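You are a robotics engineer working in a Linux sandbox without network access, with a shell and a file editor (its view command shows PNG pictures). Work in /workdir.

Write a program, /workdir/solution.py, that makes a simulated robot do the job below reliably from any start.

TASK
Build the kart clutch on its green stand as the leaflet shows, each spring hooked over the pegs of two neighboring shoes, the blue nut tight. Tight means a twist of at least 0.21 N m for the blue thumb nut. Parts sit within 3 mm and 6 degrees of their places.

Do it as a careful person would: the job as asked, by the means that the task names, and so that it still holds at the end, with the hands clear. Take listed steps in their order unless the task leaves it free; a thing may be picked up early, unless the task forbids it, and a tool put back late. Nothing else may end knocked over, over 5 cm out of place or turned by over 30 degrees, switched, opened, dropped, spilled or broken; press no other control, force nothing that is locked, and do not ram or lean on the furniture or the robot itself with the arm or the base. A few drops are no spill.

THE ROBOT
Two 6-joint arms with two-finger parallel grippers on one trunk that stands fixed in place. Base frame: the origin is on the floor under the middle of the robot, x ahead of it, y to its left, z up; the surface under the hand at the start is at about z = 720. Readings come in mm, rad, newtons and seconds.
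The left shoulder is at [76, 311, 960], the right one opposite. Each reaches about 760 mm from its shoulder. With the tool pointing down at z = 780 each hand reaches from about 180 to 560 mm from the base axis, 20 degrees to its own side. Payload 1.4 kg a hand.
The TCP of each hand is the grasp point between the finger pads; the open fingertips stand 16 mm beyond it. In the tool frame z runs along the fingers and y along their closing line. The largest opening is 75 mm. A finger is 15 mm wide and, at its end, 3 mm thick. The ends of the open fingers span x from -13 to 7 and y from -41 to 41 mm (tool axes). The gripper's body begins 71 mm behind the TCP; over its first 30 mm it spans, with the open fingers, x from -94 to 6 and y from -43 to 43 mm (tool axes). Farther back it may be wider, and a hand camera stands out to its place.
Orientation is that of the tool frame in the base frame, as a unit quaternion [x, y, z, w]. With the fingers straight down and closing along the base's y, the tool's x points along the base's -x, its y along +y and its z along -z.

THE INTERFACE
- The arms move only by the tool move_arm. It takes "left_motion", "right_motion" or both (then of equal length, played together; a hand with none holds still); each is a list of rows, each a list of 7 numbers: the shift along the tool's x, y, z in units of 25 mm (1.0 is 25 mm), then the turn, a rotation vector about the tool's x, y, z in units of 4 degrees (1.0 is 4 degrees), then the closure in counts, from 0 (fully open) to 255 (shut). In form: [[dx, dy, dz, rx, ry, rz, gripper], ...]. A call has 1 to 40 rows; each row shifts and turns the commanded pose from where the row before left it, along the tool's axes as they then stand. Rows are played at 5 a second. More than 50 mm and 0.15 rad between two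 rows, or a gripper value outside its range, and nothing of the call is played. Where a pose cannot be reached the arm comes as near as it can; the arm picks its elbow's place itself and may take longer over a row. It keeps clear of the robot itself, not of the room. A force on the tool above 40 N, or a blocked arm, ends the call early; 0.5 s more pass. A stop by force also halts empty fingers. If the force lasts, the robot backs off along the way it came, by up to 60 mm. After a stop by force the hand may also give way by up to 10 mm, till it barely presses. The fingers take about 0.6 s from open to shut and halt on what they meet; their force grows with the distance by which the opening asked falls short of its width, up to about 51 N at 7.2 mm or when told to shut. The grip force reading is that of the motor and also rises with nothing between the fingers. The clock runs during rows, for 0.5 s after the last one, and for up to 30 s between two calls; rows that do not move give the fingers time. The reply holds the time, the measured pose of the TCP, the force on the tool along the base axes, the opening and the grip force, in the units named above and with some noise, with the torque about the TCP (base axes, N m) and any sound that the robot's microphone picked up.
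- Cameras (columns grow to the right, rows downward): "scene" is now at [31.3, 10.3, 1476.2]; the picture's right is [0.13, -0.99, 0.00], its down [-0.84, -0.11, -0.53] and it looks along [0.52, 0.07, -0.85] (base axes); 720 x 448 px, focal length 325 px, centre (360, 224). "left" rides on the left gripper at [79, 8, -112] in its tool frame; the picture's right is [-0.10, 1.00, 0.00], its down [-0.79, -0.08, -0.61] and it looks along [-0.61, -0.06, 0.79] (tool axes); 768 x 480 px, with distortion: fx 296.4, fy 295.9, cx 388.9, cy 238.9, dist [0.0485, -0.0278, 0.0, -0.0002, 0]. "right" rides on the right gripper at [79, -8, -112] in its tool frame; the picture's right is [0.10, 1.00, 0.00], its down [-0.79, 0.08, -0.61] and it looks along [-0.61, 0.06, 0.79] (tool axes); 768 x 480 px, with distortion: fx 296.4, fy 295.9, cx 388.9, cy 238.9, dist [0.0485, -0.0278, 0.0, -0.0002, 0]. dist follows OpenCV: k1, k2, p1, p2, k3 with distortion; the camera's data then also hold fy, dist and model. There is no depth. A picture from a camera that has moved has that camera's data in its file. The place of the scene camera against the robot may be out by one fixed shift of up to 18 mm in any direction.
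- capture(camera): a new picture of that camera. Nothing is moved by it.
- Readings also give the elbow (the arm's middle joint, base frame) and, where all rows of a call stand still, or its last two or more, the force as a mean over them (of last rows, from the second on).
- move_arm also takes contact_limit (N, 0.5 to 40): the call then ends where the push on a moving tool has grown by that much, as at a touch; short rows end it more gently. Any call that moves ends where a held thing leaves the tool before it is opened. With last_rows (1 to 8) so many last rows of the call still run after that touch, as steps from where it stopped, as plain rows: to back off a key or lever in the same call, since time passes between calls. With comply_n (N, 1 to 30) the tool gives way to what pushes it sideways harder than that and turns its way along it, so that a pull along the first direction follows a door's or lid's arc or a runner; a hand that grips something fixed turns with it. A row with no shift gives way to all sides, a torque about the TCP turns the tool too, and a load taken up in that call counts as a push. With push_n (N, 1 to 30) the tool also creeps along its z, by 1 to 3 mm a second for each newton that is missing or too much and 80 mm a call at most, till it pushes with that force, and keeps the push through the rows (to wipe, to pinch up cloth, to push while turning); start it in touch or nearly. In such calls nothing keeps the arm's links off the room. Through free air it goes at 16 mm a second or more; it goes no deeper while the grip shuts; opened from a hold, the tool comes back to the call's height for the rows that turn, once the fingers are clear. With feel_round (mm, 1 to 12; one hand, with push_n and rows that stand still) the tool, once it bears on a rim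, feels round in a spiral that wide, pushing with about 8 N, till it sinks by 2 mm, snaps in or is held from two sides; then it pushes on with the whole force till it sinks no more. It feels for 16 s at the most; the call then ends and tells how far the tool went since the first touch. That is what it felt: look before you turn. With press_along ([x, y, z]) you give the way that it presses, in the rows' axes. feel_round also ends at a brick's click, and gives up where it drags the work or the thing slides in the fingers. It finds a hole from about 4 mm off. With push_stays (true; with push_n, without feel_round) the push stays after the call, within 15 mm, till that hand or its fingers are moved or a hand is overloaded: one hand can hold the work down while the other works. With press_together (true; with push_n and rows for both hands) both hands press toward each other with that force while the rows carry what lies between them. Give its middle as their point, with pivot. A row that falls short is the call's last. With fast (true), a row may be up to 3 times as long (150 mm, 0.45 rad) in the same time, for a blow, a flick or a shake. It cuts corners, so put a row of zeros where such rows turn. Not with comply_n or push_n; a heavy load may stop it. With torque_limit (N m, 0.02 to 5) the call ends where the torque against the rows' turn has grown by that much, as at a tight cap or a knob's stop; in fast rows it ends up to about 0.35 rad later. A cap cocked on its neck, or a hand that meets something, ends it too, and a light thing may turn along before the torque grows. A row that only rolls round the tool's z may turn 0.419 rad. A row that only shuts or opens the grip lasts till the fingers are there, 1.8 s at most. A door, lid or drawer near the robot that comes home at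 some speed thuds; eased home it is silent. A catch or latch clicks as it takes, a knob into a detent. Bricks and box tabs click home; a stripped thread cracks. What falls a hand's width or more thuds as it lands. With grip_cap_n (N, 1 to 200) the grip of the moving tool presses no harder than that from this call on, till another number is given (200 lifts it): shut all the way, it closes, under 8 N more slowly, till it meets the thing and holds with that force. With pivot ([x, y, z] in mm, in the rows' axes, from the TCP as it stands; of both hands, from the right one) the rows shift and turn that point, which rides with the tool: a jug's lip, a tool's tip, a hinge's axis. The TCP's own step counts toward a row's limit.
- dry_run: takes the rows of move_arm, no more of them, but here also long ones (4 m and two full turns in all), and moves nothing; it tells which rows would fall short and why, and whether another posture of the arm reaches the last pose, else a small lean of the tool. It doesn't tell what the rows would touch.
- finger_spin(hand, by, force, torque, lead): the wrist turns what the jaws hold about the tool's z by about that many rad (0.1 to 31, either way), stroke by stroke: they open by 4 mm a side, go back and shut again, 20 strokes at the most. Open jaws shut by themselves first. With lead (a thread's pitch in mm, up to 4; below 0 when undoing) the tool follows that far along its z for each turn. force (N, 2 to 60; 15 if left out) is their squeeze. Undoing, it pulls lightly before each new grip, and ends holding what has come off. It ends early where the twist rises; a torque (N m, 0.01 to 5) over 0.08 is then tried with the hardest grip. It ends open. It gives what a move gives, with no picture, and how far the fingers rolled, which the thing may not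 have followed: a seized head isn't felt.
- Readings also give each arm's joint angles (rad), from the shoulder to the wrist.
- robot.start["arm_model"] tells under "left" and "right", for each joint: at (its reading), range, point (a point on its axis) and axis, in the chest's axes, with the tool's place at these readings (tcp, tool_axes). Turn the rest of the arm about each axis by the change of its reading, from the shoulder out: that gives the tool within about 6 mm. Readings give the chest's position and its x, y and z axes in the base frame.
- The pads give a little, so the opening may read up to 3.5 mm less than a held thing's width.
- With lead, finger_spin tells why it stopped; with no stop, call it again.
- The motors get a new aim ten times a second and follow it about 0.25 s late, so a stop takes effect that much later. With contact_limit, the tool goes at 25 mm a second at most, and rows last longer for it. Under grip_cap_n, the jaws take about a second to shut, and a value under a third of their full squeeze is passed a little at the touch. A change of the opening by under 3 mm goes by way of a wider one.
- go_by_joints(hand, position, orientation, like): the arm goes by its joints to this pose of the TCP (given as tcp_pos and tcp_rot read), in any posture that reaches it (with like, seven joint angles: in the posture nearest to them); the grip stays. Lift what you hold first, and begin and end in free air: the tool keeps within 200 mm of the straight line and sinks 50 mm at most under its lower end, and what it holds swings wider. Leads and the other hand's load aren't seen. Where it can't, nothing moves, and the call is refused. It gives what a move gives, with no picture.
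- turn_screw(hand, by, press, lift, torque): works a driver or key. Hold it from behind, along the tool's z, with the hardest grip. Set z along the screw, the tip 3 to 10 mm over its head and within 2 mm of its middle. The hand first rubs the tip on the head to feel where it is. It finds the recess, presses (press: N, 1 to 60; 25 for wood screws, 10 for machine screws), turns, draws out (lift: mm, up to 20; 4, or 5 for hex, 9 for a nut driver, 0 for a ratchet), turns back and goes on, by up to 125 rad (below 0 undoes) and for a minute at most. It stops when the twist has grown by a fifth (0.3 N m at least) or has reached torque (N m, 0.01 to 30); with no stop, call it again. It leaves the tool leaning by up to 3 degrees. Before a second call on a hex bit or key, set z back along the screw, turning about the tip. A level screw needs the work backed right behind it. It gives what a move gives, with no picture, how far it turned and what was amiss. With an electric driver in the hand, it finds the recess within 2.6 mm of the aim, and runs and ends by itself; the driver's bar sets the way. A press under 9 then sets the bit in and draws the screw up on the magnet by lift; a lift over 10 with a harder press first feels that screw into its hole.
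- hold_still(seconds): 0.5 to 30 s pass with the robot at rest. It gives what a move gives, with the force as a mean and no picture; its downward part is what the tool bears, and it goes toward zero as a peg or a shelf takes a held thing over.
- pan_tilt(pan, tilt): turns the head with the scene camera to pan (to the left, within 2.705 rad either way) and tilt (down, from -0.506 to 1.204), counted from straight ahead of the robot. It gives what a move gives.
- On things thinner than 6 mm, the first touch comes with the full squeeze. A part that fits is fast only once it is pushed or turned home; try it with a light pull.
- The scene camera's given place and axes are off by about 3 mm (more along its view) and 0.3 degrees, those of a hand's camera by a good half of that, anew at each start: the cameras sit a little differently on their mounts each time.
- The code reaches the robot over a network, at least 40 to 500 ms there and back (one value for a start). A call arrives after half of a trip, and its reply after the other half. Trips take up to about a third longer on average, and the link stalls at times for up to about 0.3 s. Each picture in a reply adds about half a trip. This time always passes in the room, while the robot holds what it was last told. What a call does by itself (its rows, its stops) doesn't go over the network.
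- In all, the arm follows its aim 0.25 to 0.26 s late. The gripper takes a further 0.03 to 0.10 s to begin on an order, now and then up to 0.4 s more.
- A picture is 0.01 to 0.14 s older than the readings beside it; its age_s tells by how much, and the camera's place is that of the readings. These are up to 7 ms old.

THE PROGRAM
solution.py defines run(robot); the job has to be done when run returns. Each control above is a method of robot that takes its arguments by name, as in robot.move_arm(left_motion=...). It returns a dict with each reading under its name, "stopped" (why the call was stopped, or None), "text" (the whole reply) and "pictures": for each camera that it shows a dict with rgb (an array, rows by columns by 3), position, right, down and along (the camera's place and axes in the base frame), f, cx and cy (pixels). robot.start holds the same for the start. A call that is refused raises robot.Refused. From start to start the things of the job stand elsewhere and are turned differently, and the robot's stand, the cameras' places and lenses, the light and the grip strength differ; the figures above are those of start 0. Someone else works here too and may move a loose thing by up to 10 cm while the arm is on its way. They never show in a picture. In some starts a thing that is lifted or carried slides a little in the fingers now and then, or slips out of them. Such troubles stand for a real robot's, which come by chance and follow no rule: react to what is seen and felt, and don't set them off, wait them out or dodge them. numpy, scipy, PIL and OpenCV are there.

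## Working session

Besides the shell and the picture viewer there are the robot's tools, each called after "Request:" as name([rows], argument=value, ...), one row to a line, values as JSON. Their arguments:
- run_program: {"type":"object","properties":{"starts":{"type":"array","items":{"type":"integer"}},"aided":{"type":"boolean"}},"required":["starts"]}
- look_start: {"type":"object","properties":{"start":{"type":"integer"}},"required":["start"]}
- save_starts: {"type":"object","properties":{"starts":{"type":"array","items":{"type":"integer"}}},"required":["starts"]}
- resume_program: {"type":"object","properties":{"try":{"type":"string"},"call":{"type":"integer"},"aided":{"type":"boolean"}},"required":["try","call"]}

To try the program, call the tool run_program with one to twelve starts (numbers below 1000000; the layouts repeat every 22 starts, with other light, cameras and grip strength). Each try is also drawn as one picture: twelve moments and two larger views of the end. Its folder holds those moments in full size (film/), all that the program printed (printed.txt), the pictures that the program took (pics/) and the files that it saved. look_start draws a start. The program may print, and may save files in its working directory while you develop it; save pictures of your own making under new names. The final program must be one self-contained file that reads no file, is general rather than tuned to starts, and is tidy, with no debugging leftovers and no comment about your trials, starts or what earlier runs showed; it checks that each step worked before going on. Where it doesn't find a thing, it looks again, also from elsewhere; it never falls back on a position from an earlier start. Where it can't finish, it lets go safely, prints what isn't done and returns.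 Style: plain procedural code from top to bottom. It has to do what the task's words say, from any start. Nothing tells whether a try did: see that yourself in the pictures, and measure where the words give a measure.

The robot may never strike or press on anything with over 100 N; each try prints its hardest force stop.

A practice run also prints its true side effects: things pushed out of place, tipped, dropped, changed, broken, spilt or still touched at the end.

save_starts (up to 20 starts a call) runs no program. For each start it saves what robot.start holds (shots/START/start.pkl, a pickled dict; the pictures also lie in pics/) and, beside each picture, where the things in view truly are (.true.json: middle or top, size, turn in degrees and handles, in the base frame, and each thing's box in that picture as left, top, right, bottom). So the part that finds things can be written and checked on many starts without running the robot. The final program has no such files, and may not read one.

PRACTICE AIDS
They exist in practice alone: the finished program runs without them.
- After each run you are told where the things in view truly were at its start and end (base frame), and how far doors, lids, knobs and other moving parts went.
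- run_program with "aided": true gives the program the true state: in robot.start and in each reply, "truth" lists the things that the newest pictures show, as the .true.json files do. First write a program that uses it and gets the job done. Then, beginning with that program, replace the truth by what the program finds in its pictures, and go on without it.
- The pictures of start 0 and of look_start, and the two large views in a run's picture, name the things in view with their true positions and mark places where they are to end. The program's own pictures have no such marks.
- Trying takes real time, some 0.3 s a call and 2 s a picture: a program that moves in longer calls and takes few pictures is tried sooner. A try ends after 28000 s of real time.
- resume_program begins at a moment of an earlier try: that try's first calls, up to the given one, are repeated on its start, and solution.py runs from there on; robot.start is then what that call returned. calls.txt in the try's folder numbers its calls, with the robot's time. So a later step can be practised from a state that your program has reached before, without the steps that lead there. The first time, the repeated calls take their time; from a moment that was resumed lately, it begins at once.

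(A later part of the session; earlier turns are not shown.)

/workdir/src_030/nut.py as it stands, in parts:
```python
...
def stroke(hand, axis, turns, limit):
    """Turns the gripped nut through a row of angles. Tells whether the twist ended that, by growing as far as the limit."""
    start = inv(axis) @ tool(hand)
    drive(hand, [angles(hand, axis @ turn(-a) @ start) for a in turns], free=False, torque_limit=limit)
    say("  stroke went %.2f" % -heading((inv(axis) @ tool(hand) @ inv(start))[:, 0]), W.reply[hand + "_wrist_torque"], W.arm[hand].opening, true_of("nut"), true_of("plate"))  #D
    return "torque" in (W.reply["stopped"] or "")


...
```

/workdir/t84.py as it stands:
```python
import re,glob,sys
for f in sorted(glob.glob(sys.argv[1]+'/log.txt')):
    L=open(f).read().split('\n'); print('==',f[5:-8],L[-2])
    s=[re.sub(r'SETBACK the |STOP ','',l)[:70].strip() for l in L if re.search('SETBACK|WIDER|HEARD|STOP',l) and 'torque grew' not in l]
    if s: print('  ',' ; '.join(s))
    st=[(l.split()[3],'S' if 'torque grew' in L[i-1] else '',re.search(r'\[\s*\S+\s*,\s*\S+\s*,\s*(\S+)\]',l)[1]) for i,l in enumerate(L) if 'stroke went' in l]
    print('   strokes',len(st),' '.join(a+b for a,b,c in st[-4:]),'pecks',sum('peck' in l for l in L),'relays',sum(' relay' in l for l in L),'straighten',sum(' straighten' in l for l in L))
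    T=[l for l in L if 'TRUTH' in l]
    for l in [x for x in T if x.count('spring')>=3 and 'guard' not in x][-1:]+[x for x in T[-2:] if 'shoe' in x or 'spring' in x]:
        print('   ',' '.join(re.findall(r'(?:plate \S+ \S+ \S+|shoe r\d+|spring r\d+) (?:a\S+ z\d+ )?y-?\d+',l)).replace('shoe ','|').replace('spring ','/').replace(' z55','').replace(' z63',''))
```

Request:
run_program(starts=[220,223,225,227,229,232,234,235,237,238,239,240], aided=true)

```text
start 220: the program ran to its end; ended at 2278 s after 1015 calls; force stops 0; side effects: none; picture: runs/031_start220/film.png
truly, at the start (base frame, mm): black spacer middle [645.0, 170.0, 724.0], turned 79.0 degrees; drive plate middle [281.0, 117.0, 729.0], turned 153.0 degrees; clutch shoe middle [203.0, -167.0, 732.0], turned 162.0 degrees; brass weight middle [593.0, 62.0, 732.0], turned 81.0 degrees; red spring middle [415.0, -314.0, 735.0], turned -57.0 degrees; clutch shoe middle [645.0, -75.0, 732.0], turned -12.0 degrees; red spring middle [457.0, -287.0, 735.0], turned -57.0 degrees; clutch shoe middle [670.0, 49.0, 732.0], turned -151.0 degrees; brass weight middle [371.0, -28.0, 732.0], turned 152.0 degrees; red spring middle [499.0, -260.0, 735.0], turned -57.0 degrees; clutch shoe middle [459.0, -47.0, 732.0], turned 73.0 degrees; brass weight middle [621.0, -149.0, 732.0], turned -118.0 degrees; red spring middle [541.0, -233.0, 735.0], turned -57.0 degrees; bronze bush middle [633.0, 437.0, 740.0], turned -106.0 degrees; gold grease guard middle [514.0, 549.0, 725.0], turned 106.0 degrees; clutch drum middle [504.0, 274.0, 745.0], turned -1.0 degrees
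truly, at the end (base frame, mm): drive plate middle [460.0, 100.0, 767.0], turned -91.0 degrees; bronze bush middle [460.0, 100.0, 795.0], turned -155.0 degrees; clutch drum middle [460.0, 100.0, 789.0], turned -26.0 degrees; thrust washer middle [460.0, 100.0, 816.0], turned -22.0 degrees; blue thumb nut middle [460.0, 100.0, 825.0], turned 51.0 degrees; parts board middle [476.0, -274.0, 727.0], turned -57.0 degrees
The clutch is built and the nut is tight.

start 223: the program ran to its end; ended at 1868 s after 846 calls; force stops 0; side effects: none; picture: runs/031_start223/film.png
truly, at the start (base frame, mm): black spacer middle [611.0, 70.0, 724.0], turned -165.0 degrees; drive plate middle [314.0, 142.0, 729.0], turned 77.0 degrees; clutch shoe middle [645.0, -327.0, 732.0], turned -7.0 degrees; brass weight middle [591.0, -392.0, 732.0], turned -136.0 degrees; red spring middle [362.0, -287.0, 735.0], turned -91.0 degrees; clutch shoe middle [617.0, -153.0, 732.0], turned 160.0 degrees; brass weight middle [567.0, -98.0, 732.0], turned 19.0 degrees; red spring middle [412.0, -288.0, 735.0], turned -91.0 degrees; clutch shoe middle [510.0, 191.0, 732.0], turned -9.0 degrees; brass weight middle [501.0, -404.0, 732.0], turned 50.0 degrees; red spring middle [462.0, -289.0, 735.0], turned -91.0 degrees; clutch shoe middle [353.0, -155.0, 732.0], turned -51.0 degrees; brass weight middle [446.0, -131.0, 732.0], turned -17.0 degrees; red spring middle [512.0, -290.0, 735.0], turned -91.0 degrees; bronze bush middle [376.0, 351.0, 740.0], turned 49.0 degrees; gold grease guard middle [469.0, 475.0, 725.0], turned -69.0 degrees
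truly, at the end (base frame, mm): drive plate middle [460.0, 50.0, 767.0], turned -89.0 degrees; bronze bush middle [460.0, 50.0, 795.0], turned 3.0 degrees; gold grease guard middle [460.0, 51.0, 793.0], turned -114.0 degrees; clutch drum middle [460.0, 50.0, 789.0], turned -136.0 degrees; thrust washer middle [460.0, 50.0, 816.0], turned -48.0 degrees; blue thumb nut middle [460.0, 50.0, 826.0], turned -123.0 degrees; parts board middle [437.0, -289.0, 727.0], turned -91.0 degrees
The clutch is built and the nut is tight.

start 225: the program ran to its end; ended at 2070 s after 946 calls; force stops 0; side effects: none; picture: runs/031_start225/film.png
truly, at the start (base frame, mm): black spacer middle [424.0, 318.0, 724.0], turned -102.0 degrees; drive plate middle [295.0, 137.0, 729.0], turned -157.0 degrees; clutch shoe middle [442.0, -108.0, 732.0], turned 66.0 degrees; brass weight middle [616.0, -152.0, 732.0], turned -26.0 degrees; red spring middle [415.0, -295.0, 735.0], turned -90.0 degrees; clutch shoe middle [435.0, -446.0, 732.0], turned 164.0 degrees; red spring middle [465.0, -295.0, 735.0], turned -90.0 degrees; clutch shoe middle [580.0, -98.0, 732.0], turned 109.0 degrees; brass weight middle [619.0, -21.0, 732.0], turned 38.0 degrees; red spring middle [515.0, -295.0, 735.0], turned -90.0 degrees; clutch shoe middle [246.0, -241.0, 732.0], turned -148.0 degrees; brass weight middle [376.0, -119.0, 732.0], turned 139.0 degrees; red spring middle [565.0, -295.0, 735.0], turned -90.0 degrees; bronze bush middle [545.0, 1.0, 740.0], turned 87.0 degrees; gold grease guard middle [267.0, 340.0, 725.0], turned -109.0 degrees; clutch drum middle [610.0, 178.0, 745.0], turned -137.0 degrees
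truly, at the end (base frame, mm): drive plate middle [460.0, 50.0, 767.0], turned -90.0 degrees; bronze bush middle [460.0, 50.0, 795.0], turned 97.0 degrees; gold grease guard middle [461.0, 50.0, 793.0], turned 171.0 degrees; clutch drum middle [460.0, 51.0, 789.0], turned -170.0 degrees; thrust washer middle [460.0, 50.0, 816.0], turned -69.0 degrees; blue thumb nut middle [460.0, 50.0, 826.0], turned -38.0 degrees
The clutch is built and the nut is tight.

start 227: the program ran to its end; ended at 2055 s after 936 calls; force stops 0; side effects: none; picture: runs/031_start227/film.png
truly, at the start (base frame, mm): black spacer middle [366.0, 376.0, 724.0], turned 78.0 degrees; drive plate middle [516.0, -73.0, 729.0], turned -6.0 degrees; clutch shoe middle [638.0, -199.0, 732.0], turned -68.0 degrees; brass weight middle [703.0, -37.0, 732.0], turned 66.0 degrees; red spring middle [406.0, -250.0, 735.0], turned -90.0 degrees; clutch shoe middle [358.0, -135.0, 732.0], turned -169.0 degrees; red spring middle [456.0, -251.0, 735.0], turned -90.0 degrees; clutch shoe middle [470.0, -407.0, 732.0], turned 54.0 degrees; brass weight middle [521.0, -159.0, 732.0], turned 39.0 degrees; red spring middle [506.0, -251.0, 735.0], turned -90.0 degrees; clutch shoe middle [551.0, 119.0, 732.0], turned -174.0 degrees; brass weight middle [440.0, -70.0, 732.0], turned -28.0 degrees; red spring middle [556.0, -251.0, 735.0], turned -90.0 degrees; bronze bush middle [352.0, 63.0, 740.0], turned -113.0 degrees; gold grease guard middle [437.0, 273.0, 725.0], turned -60.0 degrees; clutch drum middle [648.0, 84.0, 745.0], turned -12.0 degrees
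truly, at the end (base frame, mm): drive plate middle [460.0, 100.0, 767.0], turned -92.0 degrees; bronze bush middle [460.0, 100.0, 795.0], turned -90.0 degrees; clutch drum middle [460.0, 100.0, 789.0], turned 68.0 degrees; thrust washer middle [460.0, 100.0, 816.0], turned -56.0 degrees; blue thumb nut middle [460.0, 100.0, 825.0], turned -28.0 degrees
The clutch is built and the nut is tight.

start 229: the program ran to its end; ended at 2043 s after 852 calls; force stops 0; side effects: none; picture: runs/031_start229/film.png
truly, at the start (base frame, mm): black spacer middle [316.0, 32.0, 724.0], turned 10.0 degrees; drive plate middle [466.0, 211.0, 729.0], turned -76.0 degrees; clutch shoe middle [296.0, -192.0, 732.0], turned 88.0 degrees; brass weight middle [502.0, -225.0, 732.0], turned -75.0 degrees; red spring middle [415.0, -345.0, 735.0], turned -90.0 degrees; clutch shoe middle [573.0, -201.0, 732.0], turned -40.0 degrees; brass weight middle [600.0, -256.0, 732.0], turned -97.0 degrees; red spring middle [465.0, -345.0, 735.0], turned -90.0 degrees; clutch shoe middle [589.0, 65.0, 732.0], turned 108.0 degrees; brass weight middle [391.0, -138.0, 732.0], turned -88.0 degrees; red spring middle [515.0, -345.0, 735.0], turned -90.0 degrees; clutch shoe middle [591.0, -89.0, 732.0], turned 107.0 degrees; brass weight middle [636.0, -247.0, 732.0], turned 91.0 degrees; red spring middle [565.0, -345.0, 735.0], turned -90.0 degrees; bronze bush middle [563.0, 125.0, 740.0], turned 75.0 degrees; gold grease guard middle [482.0, 463.0, 725.0], turned -146.0 degrees
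truly, at the end (base frame, mm): drive plate middle [460.0, 0.0, 767.0], turned -90.0 degrees; bronze bush middle [460.0, 0.0, 795.0], turned 59.0 degrees; gold grease guard middle [460.0, 0.0, 793.0], turned 136.0 degrees; clutch drum middle [460.0, 0.0, 789.0], turned -5.0 degrees; thrust washer middle [460.0, 0.0, 816.0], turned -54.0 degrees; blue thumb nut middle [460.0, 0.0, 825.0], turned -123.0 degrees; parts board middle [488.0, -345.0, 727.0], turned -90.0 degrees
The clutch is built and the nut is tight.

start 232: the program ran to its end; ended at 1811 s after 839 calls; force stops 0; side effects: none; picture: runs/031_start232/film.png
truly, at the start (base frame, mm): black spacer middle [377.0, 243.0, 724.0], turned 159.0 degrees; drive plate middle [390.0, 393.0, 729.0], turned -41.0 degrees; clutch shoe middle [245.0, 70.0, 732.0], turned 145.0 degrees; brass weight middle [437.0, 37.0, 732.0], turned 33.0 degrees; red spring middle [415.0, -195.0, 735.0], turned -90.0 degrees; clutch shoe middle [327.0, 102.0, 732.0], turned 46.0 degrees; brass weight middle [445.0, -81.0, 732.0], turned -123.0 degrees; red spring middle [465.0, -195.0, 735.0], turned -90.0 degrees; clutch shoe middle [565.0, -11.0, 732.0], turned 38.0 degrees; red spring middle [515.0, -195.0, 735.0], turned -90.0 degrees; clutch shoe middle [388.0, -331.0, 732.0], turned 26.0 degrees; brass weight middle [324.0, -126.0, 732.0], turned 30.0 degrees; red spring middle [565.0, -195.0, 735.0], turned -90.0 degrees; bronze bush middle [230.0, 136.0, 740.0], turned 13.0 degrees; gold grease guard middle [624.0, 332.0, 725.0], turned -13.0 degrees; clutch drum middle [625.0, 122.0, 745.0], turned 147.0 degrees
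truly, at the end (base frame, mm): drive plate middle [460.0, 150.0, 767.0], turned -90.0 degrees; bronze bush middle [460.0, 150.0, 795.0], turned 69.0 degrees; gold grease guard middle [461.0, 150.0, 793.0], turned -31.0 degrees; clutch drum middle [460.0, 150.0, 789.0], turned -170.0 degrees; thrust washer middle [460.0, 149.0, 816.0], turned -37.0 degrees; blue thumb nut middle [460.0, 150.0, 825.0], turned 85.0 degrees
The clutch is built and the nut is tight.

start 234: the program ran to its end; ended at 1888 s after 870 calls; force stops 0; side effects: none; picture: runs/031_start234/film.png
truly, at the start (base frame, mm): black spacer middle [476.0, 109.0, 724.0], turned 142.0 degrees; drive plate middle [330.0, 251.0, 729.0], turned -66.0 degrees; clutch shoe middle [349.0, -195.0, 732.0], turned 153.0 degrees; brass weight middle [569.0, -286.0, 732.0], turned 112.0 degrees; red spring middle [325.0, -385.0, 735.0], turned -85.0 degrees; clutch shoe middle [542.0, -227.0, 732.0], turned 21.0 degrees; brass weight middle [628.0, -107.0, 732.0], turned 22.0 degrees; red spring middle [374.0, -381.0, 735.0], turned -85.0 degrees; clutch shoe middle [585.0, 72.0, 732.0], turned 43.0 degrees; brass weight middle [528.0, -156.0, 732.0], turned 18.0 degrees; red spring middle [424.0, -377.0, 735.0], turned -85.0 degrees; clutch shoe middle [761.0, -312.0, 732.0], turned -24.0 degrees; brass weight middle [405.0, -245.0, 732.0], turned -31.0 degrees; red spring middle [474.0, -372.0, 735.0], turned -85.0 degrees; bronze bush middle [329.0, 42.0, 740.0], turned 177.0 degrees; gold grease guard middle [585.0, 364.0, 725.0], turned 138.0 degrees
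truly, at the end (base frame, mm): drive plate middle [460.0, 0.0, 767.0], turned -92.0 degrees; bronze bush middle [460.0, 0.0, 795.0], turned -155.0 degrees; clutch drum middle [460.0, -1.0, 789.0], turned -36.0 degrees; thrust washer middle [460.0, -1.0, 816.0], turned -32.0 degrees; blue thumb nut middle [460.0, 0.0, 825.0], turned -128.0 degrees; parts board middle [396.0, -379.0, 727.0], turned -85.0 degrees
The clutch is built and the nut is tight.

start 235: the program ran to its end; ended at 2100 s after 856 calls; force stops 0; side effects: none; picture: runs/031_start235/film.png
truly, at the start (base frame, mm): black spacer middle [434.0, 276.0, 724.0], turned -115.0 degrees; drive plate middle [303.0, 109.0, 729.0], turned -81.0 degrees; clutch shoe middle [372.0, -9.0, 732.0], turned -50.0 degrees; brass weight middle [284.0, -103.0, 732.0], turned -134.0 degrees; red spring middle [428.0, -237.0, 735.0], turned -93.0 degrees; clutch shoe middle [665.0, -107.0, 732.0], turned -143.0 degrees; brass weight middle [406.0, -97.0, 732.0], turned 35.0 degrees; red spring middle [478.0, -240.0, 735.0], turned -93.0 degrees; clutch shoe middle [211.0, -239.0, 732.0], turned 4.0 degrees; brass weight middle [521.0, -377.0, 732.0], turned 85.0 degrees; red spring middle [528.0, -243.0, 735.0], turned -93.0 degrees; clutch shoe middle [636.0, 37.0, 732.0], turned 63.0 degrees; brass weight middle [749.0, -253.0, 732.0], turned -86.0 degrees; bronze bush middle [233.0, 220.0, 740.0], turned -147.0 degrees; gold grease guard middle [592.0, 427.0, 725.0], turned 123.0 degrees; clutch drum middle [591.0, 208.0, 745.0], turned -40.0 degrees
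truly, at the end (base frame, mm): drive plate middle [460.0, 100.0, 767.0], turned -93.0 degrees; bronze bush middle [460.0, 100.0, 795.0], turned -64.0 degrees; clutch drum middle [460.0, 100.0, 789.0], turned -82.0 degrees; thrust washer middle [460.0, 100.0, 816.0], turned -57.0 degrees; blue thumb nut middle [460.0, 100.0, 825.0], turned 17.0 degrees
The clutch is built and the nut is tight.

start 237: the program ran to its end; ended at 2439 s after 1005 calls; force stops 0; side effects: none; picture: runs/031_start237/film.png
truly, at the start (base frame, mm): black spacer middle [438.0, 403.0, 724.0], turned -156.0 degrees; drive plate middle [675.0, -13.0, 729.0], turned -7.0 degrees; clutch shoe middle [517.0, -180.0, 732.0], turned -19.0 degrees; brass weight middle [601.0, -193.0, 732.0], turned -1.0 degrees; red spring middle [479.0, -360.0, 735.0], turned -100.0 degrees; clutch shoe middle [673.0, -238.0, 732.0], turned 128.0 degrees; brass weight middle [567.0, -140.0, 732.0], turned -144.0 degrees; red spring middle [528.0, -369.0, 735.0], turned -100.0 degrees; clutch shoe middle [288.0, -219.0, 732.0], turned 153.0 degrees; brass weight middle [499.0, -276.0, 725.0], turned 169.0 degrees; red spring middle [577.0, -378.0, 735.0], turned -100.0 degrees; clutch shoe middle [506.0, -535.0, 732.0], turned 163.0 degrees; brass weight middle [628.0, -183.0, 732.0], turned 144.0 degrees; red spring middle [626.0, -387.0, 735.0], turned -100.0 degrees; bronze bush middle [550.0, 272.0, 740.0], turned 171.0 degrees; gold grease guard middle [630.0, 197.0, 725.0], turned -1.0 degrees
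truly, at the end (base frame, mm): drive plate middle [510.0, -50.0, 767.0], turned -92.0 degrees; bronze bush middle [510.0, -50.0, 795.0], turned 131.0 degrees; gold grease guard middle [510.0, -50.0, 793.0], turned -48.0 degrees; clutch drum middle [510.0, -50.0, 789.0], turned 160.0 degrees; thrust washer middle [510.0, -50.0, 816.0], turned -63.0 degrees; blue thumb nut middle [510.0, -50.0, 825.0], turned -92.0 degrees
The clutch is built and the nut is tight.

start 238: the program ran to its end; ended at 2109 s after 989 calls; force stops 0; side effects: none; picture: runs/031_start238/film.png
truly, at the start (base frame, mm): black spacer middle [212.0, 283.0, 724.0], turned -146.0 degrees; drive plate middle [384.0, 234.0, 729.0], turned -146.0 degrees; clutch shoe middle [600.0, -63.0, 732.0], turned 167.0 degrees; brass weight middle [229.0, -245.0, 732.0], turned -162.0 degrees; red spring middle [426.0, -235.0, 735.0], turned -96.0 degrees; clutch shoe middle [428.0, -105.0, 732.0], turned -10.0 degrees; red spring middle [476.0, -241.0, 735.0], turned -96.0 degrees; clutch shoe middle [557.0, 34.0, 732.0], turned -58.0 degrees; brass weight middle [456.0, -46.0, 732.0], turned 35.0 degrees; red spring middle [526.0, -246.0, 735.0], turned -96.0 degrees; clutch shoe middle [541.0, -394.0, 732.0], turned -165.0 degrees; brass weight middle [338.0, 2.0, 732.0], turned -62.0 degrees; red spring middle [575.0, -251.0, 735.0], turned -96.0 degrees; bronze bush middle [732.0, 421.0, 740.0], turned -97.0 degrees; gold grease guard middle [321.0, 467.0, 725.0], turned 128.0 degrees; clutch drum middle [638.0, 147.0, 745.0], turned 171.0 degrees
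truly, at the end (base frame, mm): drive plate middle [460.0, 100.0, 767.0], turned -91.0 degrees; bronze bush middle [460.0, 100.0, 795.0], turned -127.0 degrees; gold grease guard middle [460.0, 100.0, 793.0], turned 67.0 degrees; clutch drum middle [460.0, 99.0, 789.0], turned -140.0 degrees; thrust washer middle [461.0, 100.0, 816.0], turned -70.0 degrees; blue thumb nut middle [460.0, 100.0, 825.0], turned -96.0 degrees
The clutch is built and the nut is tight.

start 239: the program ran to its end; ended at 1953 s after 893 calls; force stops 0; side effects: none; picture: runs/031_start239/film.png
truly, at the start (base frame, mm): black spacer middle [345.0, -71.0, 724.0], turned 140.0 degrees; drive plate middle [435.0, 153.0, 729.0], turned -52.0 degrees; clutch shoe middle [611.0, 24.0, 732.0], turned 86.0 degrees; brass weight middle [489.0, -159.0, 732.0], turned 108.0 degrees; red spring middle [388.0, -357.0, 735.0], turned -70.0 degrees; clutch shoe middle [317.0, -155.0, 732.0], turned 173.0 degrees; brass weight middle [658.0, -276.0, 732.0], turned -1.0 degrees; red spring middle [436.0, -340.0, 735.0], turned -70.0 degrees; clutch shoe middle [657.0, -170.0, 732.0], turned -121.0 degrees; brass weight middle [502.0, -489.0, 732.0], turned 74.0 degrees; red spring middle [483.0, -324.0, 735.0], turned -70.0 degrees; clutch shoe middle [663.0, -47.0, 732.0], turned 146.0 degrees; brass weight middle [548.0, -151.0, 732.0], turned -5.0 degrees; red spring middle [530.0, -307.0, 735.0], turned -70.0 degrees; bronze bush middle [322.0, 157.0, 740.0], turned -165.0 degrees; gold grease guard middle [468.0, 367.0, 725.0], turned -73.0 degrees
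truly, at the end (base frame, mm): drive plate middle [460.0, 0.0, 767.0], turned -89.0 degrees; bronze bush middle [460.0, 0.0, 795.0], turned -171.0 degrees; gold grease guard middle [460.0, 1.0, 793.0], turned -107.0 degrees; clutch drum middle [461.0, 0.0, 789.0], turned 83.0 degrees; thrust washer middle [461.0, 0.0, 816.0], turned -21.0 degrees; blue thumb nut middle [460.0, 0.0, 825.0], turned 3.0 degrees; parts board middle [457.0, -333.0, 727.0], turned -71.0 degrees
The clutch is built and the nut is tight.

start 240: the program ran to its end; ended at 2078 s after 835 calls; force stops 0; side effects: none; picture: runs/031_start240/film.png
truly, at the start (base frame, mm): black spacer middle [495.0, 143.0, 724.0], turned -67.0 degrees; drive plate middle [625.0, 47.0, 729.0], turned -119.0 degrees; clutch shoe middle [332.0, -279.0, 732.0], turned 148.0 degrees; red spring middle [429.0, -374.0, 735.0], turned -90.0 degrees; clutch shoe middle [430.0, -171.0, 732.0], turned -110.0 degrees; brass weight middle [480.0, -495.0, 732.0], turned 64.0 degrees; red spring middle [479.0, -374.0, 735.0], turned -90.0 degrees; clutch shoe middle [536.0, -176.0, 732.0], turned 91.0 degrees; brass weight middle [479.0, -231.0, 732.0], turned 13.0 degrees; red spring middle [529.0, -373.0, 735.0], turned -90.0 degrees; clutch shoe middle [273.0, 26.0, 732.0], turned -167.0 degrees; brass weight middle [663.0, -116.0, 732.0], turned 150.0 degrees; red spring middle [579.0, -373.0, 735.0], turned -90.0 degrees; bronze bush middle [401.0, 215.0, 740.0], turned -30.0 degrees; gold grease guard middle [245.0, 157.0, 725.0], turned 151.0 degrees; clutch drum middle [248.0, 362.0, 745.0], turned -64.0 degrees
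truly, at the end (base frame, mm): drive plate middle [460.0, 0.0, 767.0], turned -95.0 degrees; bronze bush middle [460.0, 0.0, 795.0], turned -54.0 degrees; gold grease guard middle [460.0, 0.0, 793.0], turned 114.0 degrees; clutch drum middle [460.0, 0.0, 789.0], turned -8.0 degrees; thrust washer middle [460.0, 0.0, 816.0], turned -44.0 degrees; blue thumb nut middle [460.0, 0.0, 825.0], turned -87.0 degrees; parts board middle [504.0, -373.0, 727.0], turned -90.0 degrees
The clutch is built and the nut is tight.
```

```bash
cd /workdir && cp final_030.py solution.py && md5sum solution.py && python3 t84.py 'runs/031*' | awk '!seen[$0]++' | cut -c1-230
```

```text
537ccf6e4f845d4a3e1ce05ccad2176e  solution.py
== 031_start220 2278 end, cpu 122
   404 left stopped in row 12 (left hand): the held thing left the tool; ; 404 shoe slipped out of the fingers ; 416 shoe is not where it was ; 562 right stopped in row 12 (right hand): the held thing left the too ; 562 shoe slipp
   strokes 20 2.06 2.04 0.21S 0.25 pecks 62 relays 10 straighten 4
    plate (0 0 47) y1 |r33 a1 y4 |r33 a1 y4 |r33 a2 y2 |r33 a2 y2 /r38 a48 y47 /r39 a47 y47 /r39 a47 y49
    plate (0 0 47) y-1 |r33 a-0 y-0 |r33 a-0 y-0 |r33 a-0 y-1 |r34 a-2 y2 /r38 a45 y46 /r40 a45 y45
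== 031_start223 1868 end, cpu 104
   strokes 19 2.06 2.05 1.03S 0.25 pecks 45 relays 6 straighten 4
    plate (0 0 47) y2 |r33 a1 y2 |r33 a1 y4 |r33 a1 y4 |r33 a1 y5 /r38 a47 y48 /r38 a49 y48 /r39 a48 y47 /r39 a48 y49
    plate (0 0 47) y1 |r33 a2 y2 |r33 a2 y3 |r33 a2 y3 |r33 a2 y4 /r38 a47 y48 /r38 a47 y48 /r39 a48 y47 /r39 a48 y47
== 031_start225 2070 end, cpu 112
   strokes 26 1.54 1.53 0.41S 0.25 pecks 47 relays 9 straighten 3
    plate (0 0 47) y2 |r33 a3 y2 |r33 a3 y3 |r33 a3 y3 |r33 a3 y4 /r38 a46 y49 /r38 a48 y48 /r38 a48 y49 /r38 a48 y49
    plate (0 0 47) y-1 |r33 a-1 y-1 |r33 a-1 y-2 |r33 a-1 y0 |r34 a-1 y-1 /r38 a44 y44 /r39 a45 y45 /r39 a45 y46
== 031_start227 2054 end, cpu 118
   strokes 20 2.06 2.02 0.30S 0.24 pecks 44 relays 10 straighten 5
    plate (0 0 47) y3 |r33 a2 y4 |r33 a4 y2 |r33 a4 y3 |r33 a4 y3 /r38 a47 y47 /r38 a47 y47 /r38 a49 y47 /r38 a49 y48
    plate (0 0 47) y-2 |r33 a-2 y-3 |r33 a-2 y-3 |r33 a-2 y-3 |r33 a-3 y-1 /r38 a43 y42 /r38 a43 y42
== 031_start229 2043 end, cpu 109
   strokes 22 1.58S 0.26 0.07S 0.24 pecks 48 relays 5 straighten 4
    plate (-0 0 47) y4 |r33 a3 y3 |r33 a3 y5 |r33 a3 y5 |r33 a5 y3 /r38 a49 y49 /r39 a48 y48 /r39 a48 y48 /r40 a49 y48
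    plate (0 0 47) y-0 |r33 a-0 y-1 |r33 a-0 y-1 |r33 a-0 y1 |r33 a-2 y-0 /r38 a45 y45 /r39 a44 y44 /r39 a44 y44 /r40 a45 y44
== 031_start232 1811 end, cpu 107
   strokes 23 0.14S 0.27 1.35S 0.21 pecks 29 relays 9 straighten 3
    plate (0 0 47) y3 |r33 a2 y3 |r33 a4 y2 |r33 a4 y6 |r34 a2 y3 /r38 a48 y48 /r38 a49 y47 /r40 a47 y48 /r40 a49 y48
    plate (-0 0 47) y-0 |r33 a-0 y-1 |r33 a-0 y3 |r33 a-2 y-0 |r34 a-2 y-1
== 031_start234 1888 end, cpu 112
   strokes 24 0.99S 0.26 0.05S 0.24 pecks 51 relays 5 straighten 4
    plate (0 0 47) y2 |r33 a1 y1 |r33 a1 y3 |r33 a1 y3 |r33 a3 y1 /r38 a47 y47 /r39 a48 y48 /r39 a48 y49 /r39 a48 y49
    plate (0 0 47) y-1 |r33 a-1 y-1 |r33 a-1 y-2 |r33 a-1 y-3 |r33 a-3 y-0 /r38 a43 y44
== 031_start235 2100 end, cpu 105
   strokes 23 0.08S 0.24 0.08S 0.24 pecks 35 relays 8 straighten 3
    plate (0 0 47) y2 |r33 a2 y1 |r33 a2 y2 |r33 a2 y3 |r33 a2 y7 /r38 a47 y47 /r39 a46 y47 /r39 a48 y47 /r40 a47 y48
    plate (0 0 47) y-3 |r33 a-3 y-2 |r33 a-3 y-4 |r33 a-3 y-4 |r33 a-3 y1
== 031_start237 2439 end, cpu 112
   395 right stopped in row 9 (right hand): the held thing left the tool ; 395 shoe slipped out of the fingers ; 395 shoe is not where it was ; 734 weight is not where it was ; 754 weight is not where it was ; 816 weight is not wh
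   strokes 28 0.25S 0.27 0.61S 0.25 pecks 36 relays 13 straighten 3
    plate (0 0 47) y4 |r33 a4 y2 |r33 a4 y2 |r33 a4 y3 |r33 a4 y3 /r38 a47 y47 /r38 a47 y48 /r38 a50 y48 /r38 a50 y49
    plate (0 0 47) y-2 |r33 a-2 y-2 |r33 a-2 y-3 |r33 a-2 y-3 |r33 a-2 y-4 /r38 a42 y43 /r38 a43 y43 /r39 a44 y42 /r40 a43 y43
== 031_start238 2109 end, cpu 109
   1301 spring is not where it was
   strokes 25 1.00S 0.25 0.15S 0.24 pecks 44 relays 12 straighten 3
    plate (0 -0 47) y2 |r33 a2 y2 |r33 a2 y3 |r33 a3 y1 |r34 a3 y2 /r38 a49 y48 /r39 a48 y47 /r39 a48 y49 /r40 a47 y49
    plate (-0 0 47) y-1 |r33 a-1 y-1 |r33 a-1 y-2 |r33 a-1 y-2 |r34 a0 y-1 /r38 a45 y45 /r39 a44 y44 /r39 a44 y45
== 031_start239 1953 end, cpu 106
   strokes 24 1.18S 0.25 0.05S 0.25 pecks 40 relays 9 straighten 3
    plate (0 0 47) y6 |r32 a7 y5 |r33 a5 y6 |r33 a5 y6 |r34 a5 y4 /r38 a49 y51 /r38 a51 y48 /r38 a51 y51 /r39 a48 y50
    plate (0 0 47) y1 |r33 a-0 y-0 |r33 a-0 y1 |r33 a1 y-1 |r34 a-0 y-1 /r38 a45 y43 /r38 a45 y45 /r39 a44 y45 /r39 a46 y46
== 031_start240 2078 end, cpu 112
   strokes 26 0.25S 0.25 0.06S 0.24 pecks 30 relays 5 straighten 5
    plate (0 0 47) y2 |r33 a2 y1 |r33 a2 y2 |r33 a2 y2 |r33 a2 y3 /r38 a47 y47 /r39 a46 y48 /r39 a48 y47 /r39 a48 y48
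    plate (0 0 47) y-5 |r33 a-3 y-5 |r33 a-5 y-4 |r33 a-5 y-4 |r33 a-5 y-5 /r38 a42 y41 /r39 a40 y41 /r39 a42 y41 /r39 a42 y41
```

```bash
cd /workdir && for n in 240 237 235 227 239 223 220; do echo == $n; grep -E "tighten" runs/031_start$n/log.txt | cut -c1-80; grep "stroke went" runs/031_start$n/log.txt | tail -11 | sed 's/stroke went//; s/\[(\[//g; s/)\]//g' | awk '{$1=$1};1' | cut -c1-130; done
```

```text
== 240
1554 tighten right 24.000000000000004 -165.0 119.99999999999999
1873 2.06 [-0.2, 0.13, -0.06] 30.3 460.0, 0.0, 827.0], 59.0 460.0, 0.0, 767.0], -88.0
1894 2.06 [0.15, 0.21, -0.1] 30.0 460.0, 0.0, 827.0], -59.0 460.0, 0.0, 767.0], -88.0
1914 2.06 [0.0, 0.13, -0.12] 29.9 460.0, 0.0, 826.0], -177.0 460.0, 0.0, 767.0], -88.0
1934 2.05 [-0.26, 0.27, -0.07] 30.1 460.0, 0.0, 826.0], 64.0 460.0, 0.0, 767.0], -88.0
1957 2.05 [-0.13, 0.25, 0.03] 30.1 460.0, 0.0, 826.0], -54.0 460.0, 0.0, 767.0], -91.0
1973 0.09 [0.03, -0.17, -0.51] 30.1 460.0, 0.0, 826.0], -60.0 460.0, 0.0, 767.0], -91.0
1986 0.25 [0.06, -0.26, 0.4] 30.1 460.0, 0.0, 826.0], -70.0 460.0, 0.0, 767.0], -92.0
1998 0.25 [0.01, 0.32, -0.18] 29.6 460.0, 0.0, 825.0], -73.0 460.0, 0.0, 767.0], -93.0
2010 0.25 [0.09, -0.27, 0.4] 29.8 460.0, 0.0, 825.0], -75.0 460.0, 0.0, 767.0], -93.0
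2022 0.06 [0.15, -0.44, -0.47] 31.0 460.0, 0.0, 825.0], -78.0 460.0, 0.0, 767.0], -94.0
2034 0.24 [-0.04, -0.16, 0.51] 31.4 460.0, 0.0, 825.0], -87.0 460.0, 0.0, 767.0], -95.0
== 237
1883 tighten right 24.000000000000004 -195.0 90.0
2227 1.53 [-0.3, 0.26, -0.04] 30.2 [] 510.0, -50.0, 767.0], -87.0
2247 1.53 [-0.22, 0.23, -0.04] 30.3 [] 510.0, -50.0, 767.0], -87.0
2266 1.53 [-0.26, 0.28, -0.02] 30.4 [] 510.0, -50.0, 767.0], -87.0
2284 1.54 [-0.14, 0.19, -0.05] 30.3 [] 510.0, -50.0, 767.0], -87.0
2304 1.53 [-0.33, 0.22, -0.06] 30.8 [] 510.0, -50.0, 767.0], -87.0
2323 1.53 [-0.34, 0.18, -0.1] 30.6 [] 510.0, -50.0, 767.0], -87.0
2343 1.54 [-0.21, 0.17, -0.09] 30.5 [] 510.0, -50.0, 767.0], -88.0
2357 0.25 [0.05, 0.22, -0.36] 30.8 [] 510.0, -50.0, 767.0], -88.0
2369 0.27 [0.01, -0.11, 0.3] 29.9 [] 510.0, -50.0, 767.0], -89.0
2381 0.61 [0.07, 0.05, -0.2] 30.7 [] 510.0, -50.0, 767.0], -90.0
2395 0.25 [0.01, 0.0, 0.51] 30.7 [] 510.0, -50.0, 767.0], -92.0
== 235
1638 tighten left 12.000000000000002 -239.99999999999997 119.99999999999999
1902 2.06 [-0.08, -0.08, -0.08] 30.7 460.0, 100.0, 828.0], -86.0 460.0, 100.0, 767.0], -88.0
1923 2.06 [-0.1, -0.36, -0.08] 30.5 460.0, 100.0, 827.0], 155.0 460.0, 100.0, 767.0], -88.0
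1942 2.06 [-0.12, -0.32, -0.15] 30.7 460.0, 100.0, 827.0], 37.0 460.0, 100.0, 767.0], -88.0
1963 2.06 [-0.02, -0.19, -0.09] 30.4 460.0, 100.0, 826.0], -81.0 460.0, 100.0, 767.0], -88.0
1982 2.06 [-0.17, -0.21, -0.12] 30.4 460.0, 100.0, 826.0], 161.0 460.0, 100.0, 767.0], -88.0
2003 1.84 [0.13, -0.07, -0.17] 30.5 460.0, 100.0, 826.0], 56.0 460.0, 100.0, 767.0], -90.0
2019 0.26 [0.18, 0.05, 0.38] 30.7 460.0, 100.0, 826.0], 42.0 460.0, 100.0, 767.0], -91.0
2030 0.08 [-0.01, 0.12, -0.54] 29.9 460.0, 100.0, 826.0], 39.0 460.0, 100.0, 767.0], -92.0
2042 0.24 [0.09, 0.03, 0.38] 29.9 460.0, 100.0, 826.0], 34.0 460.0, 100.0, 767.0], -92.0
2053 0.08 [0.1, 0.15, -0.43] 30.8 460.0, 100.0, 826.0], 29.0 460.0, 100.0, 767.0], -92.0
2065 0.24 [0.34, 0.17, 0.55] 30.9 460.0, 100.0, 825.0], 18.0 460.0, 100.0, 767.0], -93.0
== 227
1668 tighten left 12.000000000000002 -239.99999999999997 119.99999999999999
1851 2.06 [0.0, 0.02, -0.07] 30.0 460.0, 100.0, 829.0], -135.0 460.0, 100.0, 767.0], -87.0
1869 2.06 [-0.06, -0.03, -0.09] 29.9 460.0, 100.0, 829.0], 107.0 460.0, 100.0, 767.0], -87.0
1887 2.05 [0.05, 0.46, -0.04] 30.1 460.0, 100.0, 828.0], -11.0 460.0, 100.0, 767.0], -87.0
1904 2.05 [-0.03, 0.48, -0.09] 30.2 460.0, 100.0, 828.0], -130.0 460.0, 100.0, 767.0], -87.0
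1924 2.06 [-0.14, -0.01, -0.06] 30.5 460.0, 100.0, 827.0], 112.0 460.0, 100.0, 767.0], -87.0
1944 2.06 [0.0, 0.46, -0.11] 30.4 460.0, 100.0, 827.0], -7.0 460.0, 100.0, 767.0], -87.0
1961 2.05 [0.02, 0.2, -0.01] 30.5 460.0, 100.0, 826.0], -125.0 460.0, 100.0, 767.0], -87.0
1978 2.06 [-0.12, 0.0, -0.1] 30.7 460.0, 100.0, 826.0], 117.0 460.0, 100.0, 767.0], -87.0
1999 2.02 [-0.07, 0.09, 0.18] 30.7 460.0, 100.0, 826.0], 1.0 460.0, 100.0, 767.0], -89.0
2012 0.30 [0.15, 0.04, -0.17] 30.8 460.0, 100.0, 826.0], -16.0 460.0, 100.0, 767.0], -90.0
2023 0.24 [0.3, 0.05, 0.49] 30.0 460.0, 100.0, 825.0], -28.0 460.0, 100.0, 767.0], -92.0
== 239
1505 tighten left 24.000000000000004 -255.00000000000003 105.00000000000001
1762 1.80 [0.18, 0.3, -0.08] 30.4 460.0, 0.0, 828.0], -6.0 460.0, 0.0, 767.0], -84.0
1779 1.80 [0.1, 0.21, -0.07] 30.1 460.0, 0.0, 828.0], -109.0 460.0, 0.0, 767.0], -84.0
1799 1.80 [0.15, 0.27, -0.02] 30.7 460.0, 0.0, 827.0], 148.0 460.0, 0.0, 767.0], -84.0
1817 1.80 [0.08, 0.2, -0.06] 30.0 460.0, 0.0, 827.0], 45.0 460.0, 0.0, 767.0], -84.0
1835 1.80 [0.12, 0.2, -0.11] 30.7 460.0, 0.0, 827.0], -59.0 460.0, 0.0, 767.0], -84.0
1853 1.80 [0.03, 0.08, -0.06] 29.9 460.0, 0.0, 826.0], -162.0 460.0, 0.0, 767.0], -84.0
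1873 1.79 [0.17, 0.26, -0.1] 30.8 460.0, 0.0, 826.0], 95.0 460.0, 0.0, 767.0], -85.0
1890 1.18 [0.05, -0.16, -0.42] 30.3 460.0, 0.0, 826.0], 27.0 460.0, 0.0, 767.0], -87.0
1902 0.25 [-0.22, -0.09, 0.42] 30.2 460.0, 0.0, 826.0], 18.0 460.0, 0.0, 767.0], -88.0
1912 0.05 [0.37, 0.08, -0.26] 30.8 460.0, 0.0, 825.0], 15.0 460.0, 0.0, 767.0], -88.0
1922 0.25 [0.09, -0.07, 0.52] 30.9 460.0, 0.0, 825.0], 3.0 460.0, 0.0, 767.0], -89.0
== 223
1494 tighten left 12.000000000000002 -239.99999999999997 119.99999999999999
1661 2.06 [-0.06, 0.13, -0.07] 30.2 [] 460.0, 50.0, 767.0], -88.0
1678 2.06 [-0.15, -0.2, -0.1] 29.9 [] 460.0, 50.0, 767.0], -88.0
1696 2.06 [-0.14, -0.13, -0.07] 30.3 [] 460.0, 50.0, 767.0], -88.0
1714 2.06 [0.03, 0.1, 0.0] 30.6 [] 460.0, 50.0, 767.0], -88.0
1732 2.06 [0.0, 0.23, -0.09] 30.4 [] 460.0, 50.0, 767.0], -88.0
1752 2.06 [-0.11, -0.14, -0.12] 30.6 [] 460.0, 50.0, 767.0], -88.0
1772 2.06 [-0.01, 0.21, -0.13] 30.9 [] 460.0, 50.0, 767.0], -88.0
1791 2.06 [0.01, 0.2, -0.03] 30.7 [] 460.0, 50.0, 767.0], -88.0
1809 2.05 [-0.08, 0.09, -0.1] 30.7 [] 460.0, 50.0, 767.0], -88.0
1825 1.03 [0.11, -0.03, -0.16] 30.5 [] 460.0, 50.0, 767.0], -88.0
1837 0.25 [0.15, 0.06, 0.45] 30.1 [] 460.0, 50.0, 767.0], -89.0
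== 220
1900 tighten left 12.000000000000002 -239.99999999999997 119.99999999999999
2079 2.06 [-0.1, -0.23, -0.08] 30.6 460.0, 100.0, 829.0], -62.0 460.0, 100.0, 767.0], -87.0
2097 2.06 [-0.12, -0.31, -0.13] 30.8 460.0, 100.0, 829.0], 179.0 460.0, 100.0, 767.0], -87.0
2114 2.06 [-0.07, -0.19, -0.11] 30.8 460.0, 100.0, 828.0], 60.0 460.0, 100.0, 767.0], -87.0
2132 2.06 [-0.07, -0.3, -0.11] 31.0 460.0, 100.0, 828.0], -58.0 460.0, 100.0, 767.0], -87.0
2150 2.06 [-0.1, -0.35, -0.09] 30.7 460.0, 100.0, 827.0], -177.0 460.0, 100.0, 767.0], -87.0
2167 2.06 [-0.09, -0.13, -0.12] 30.5 460.0, 100.0, 827.0], 65.0 460.0, 100.0, 767.0], -87.0
2185 2.06 [-0.11, -0.06, -0.11] 30.7 460.0, 100.0, 827.0], -53.0 460.0, 100.0, 767.0], -87.0
2202 2.06 [-0.04, -0.27, -0.07] 30.5 460.0, 100.0, 826.0], -172.0 460.0, 100.0, 767.0], -87.0
2224 2.04 [-0.08, -0.4, -0.01] 30.4 460.0, 100.0, 826.0], 72.0 460.0, 100.0, 767.0], -89.0
2236 0.21 [-0.04, 0.06, -0.4] 30.0 460.0, 100.0, 826.0], 63.0 460.0, 100.0, 767.0], -90.0
2247 0.25 [0.32, 0.15, 0.48] 30.6 460.0, 100.0, 825.0], 51.0 460.0, 100.0, 767.0], -91.0
```

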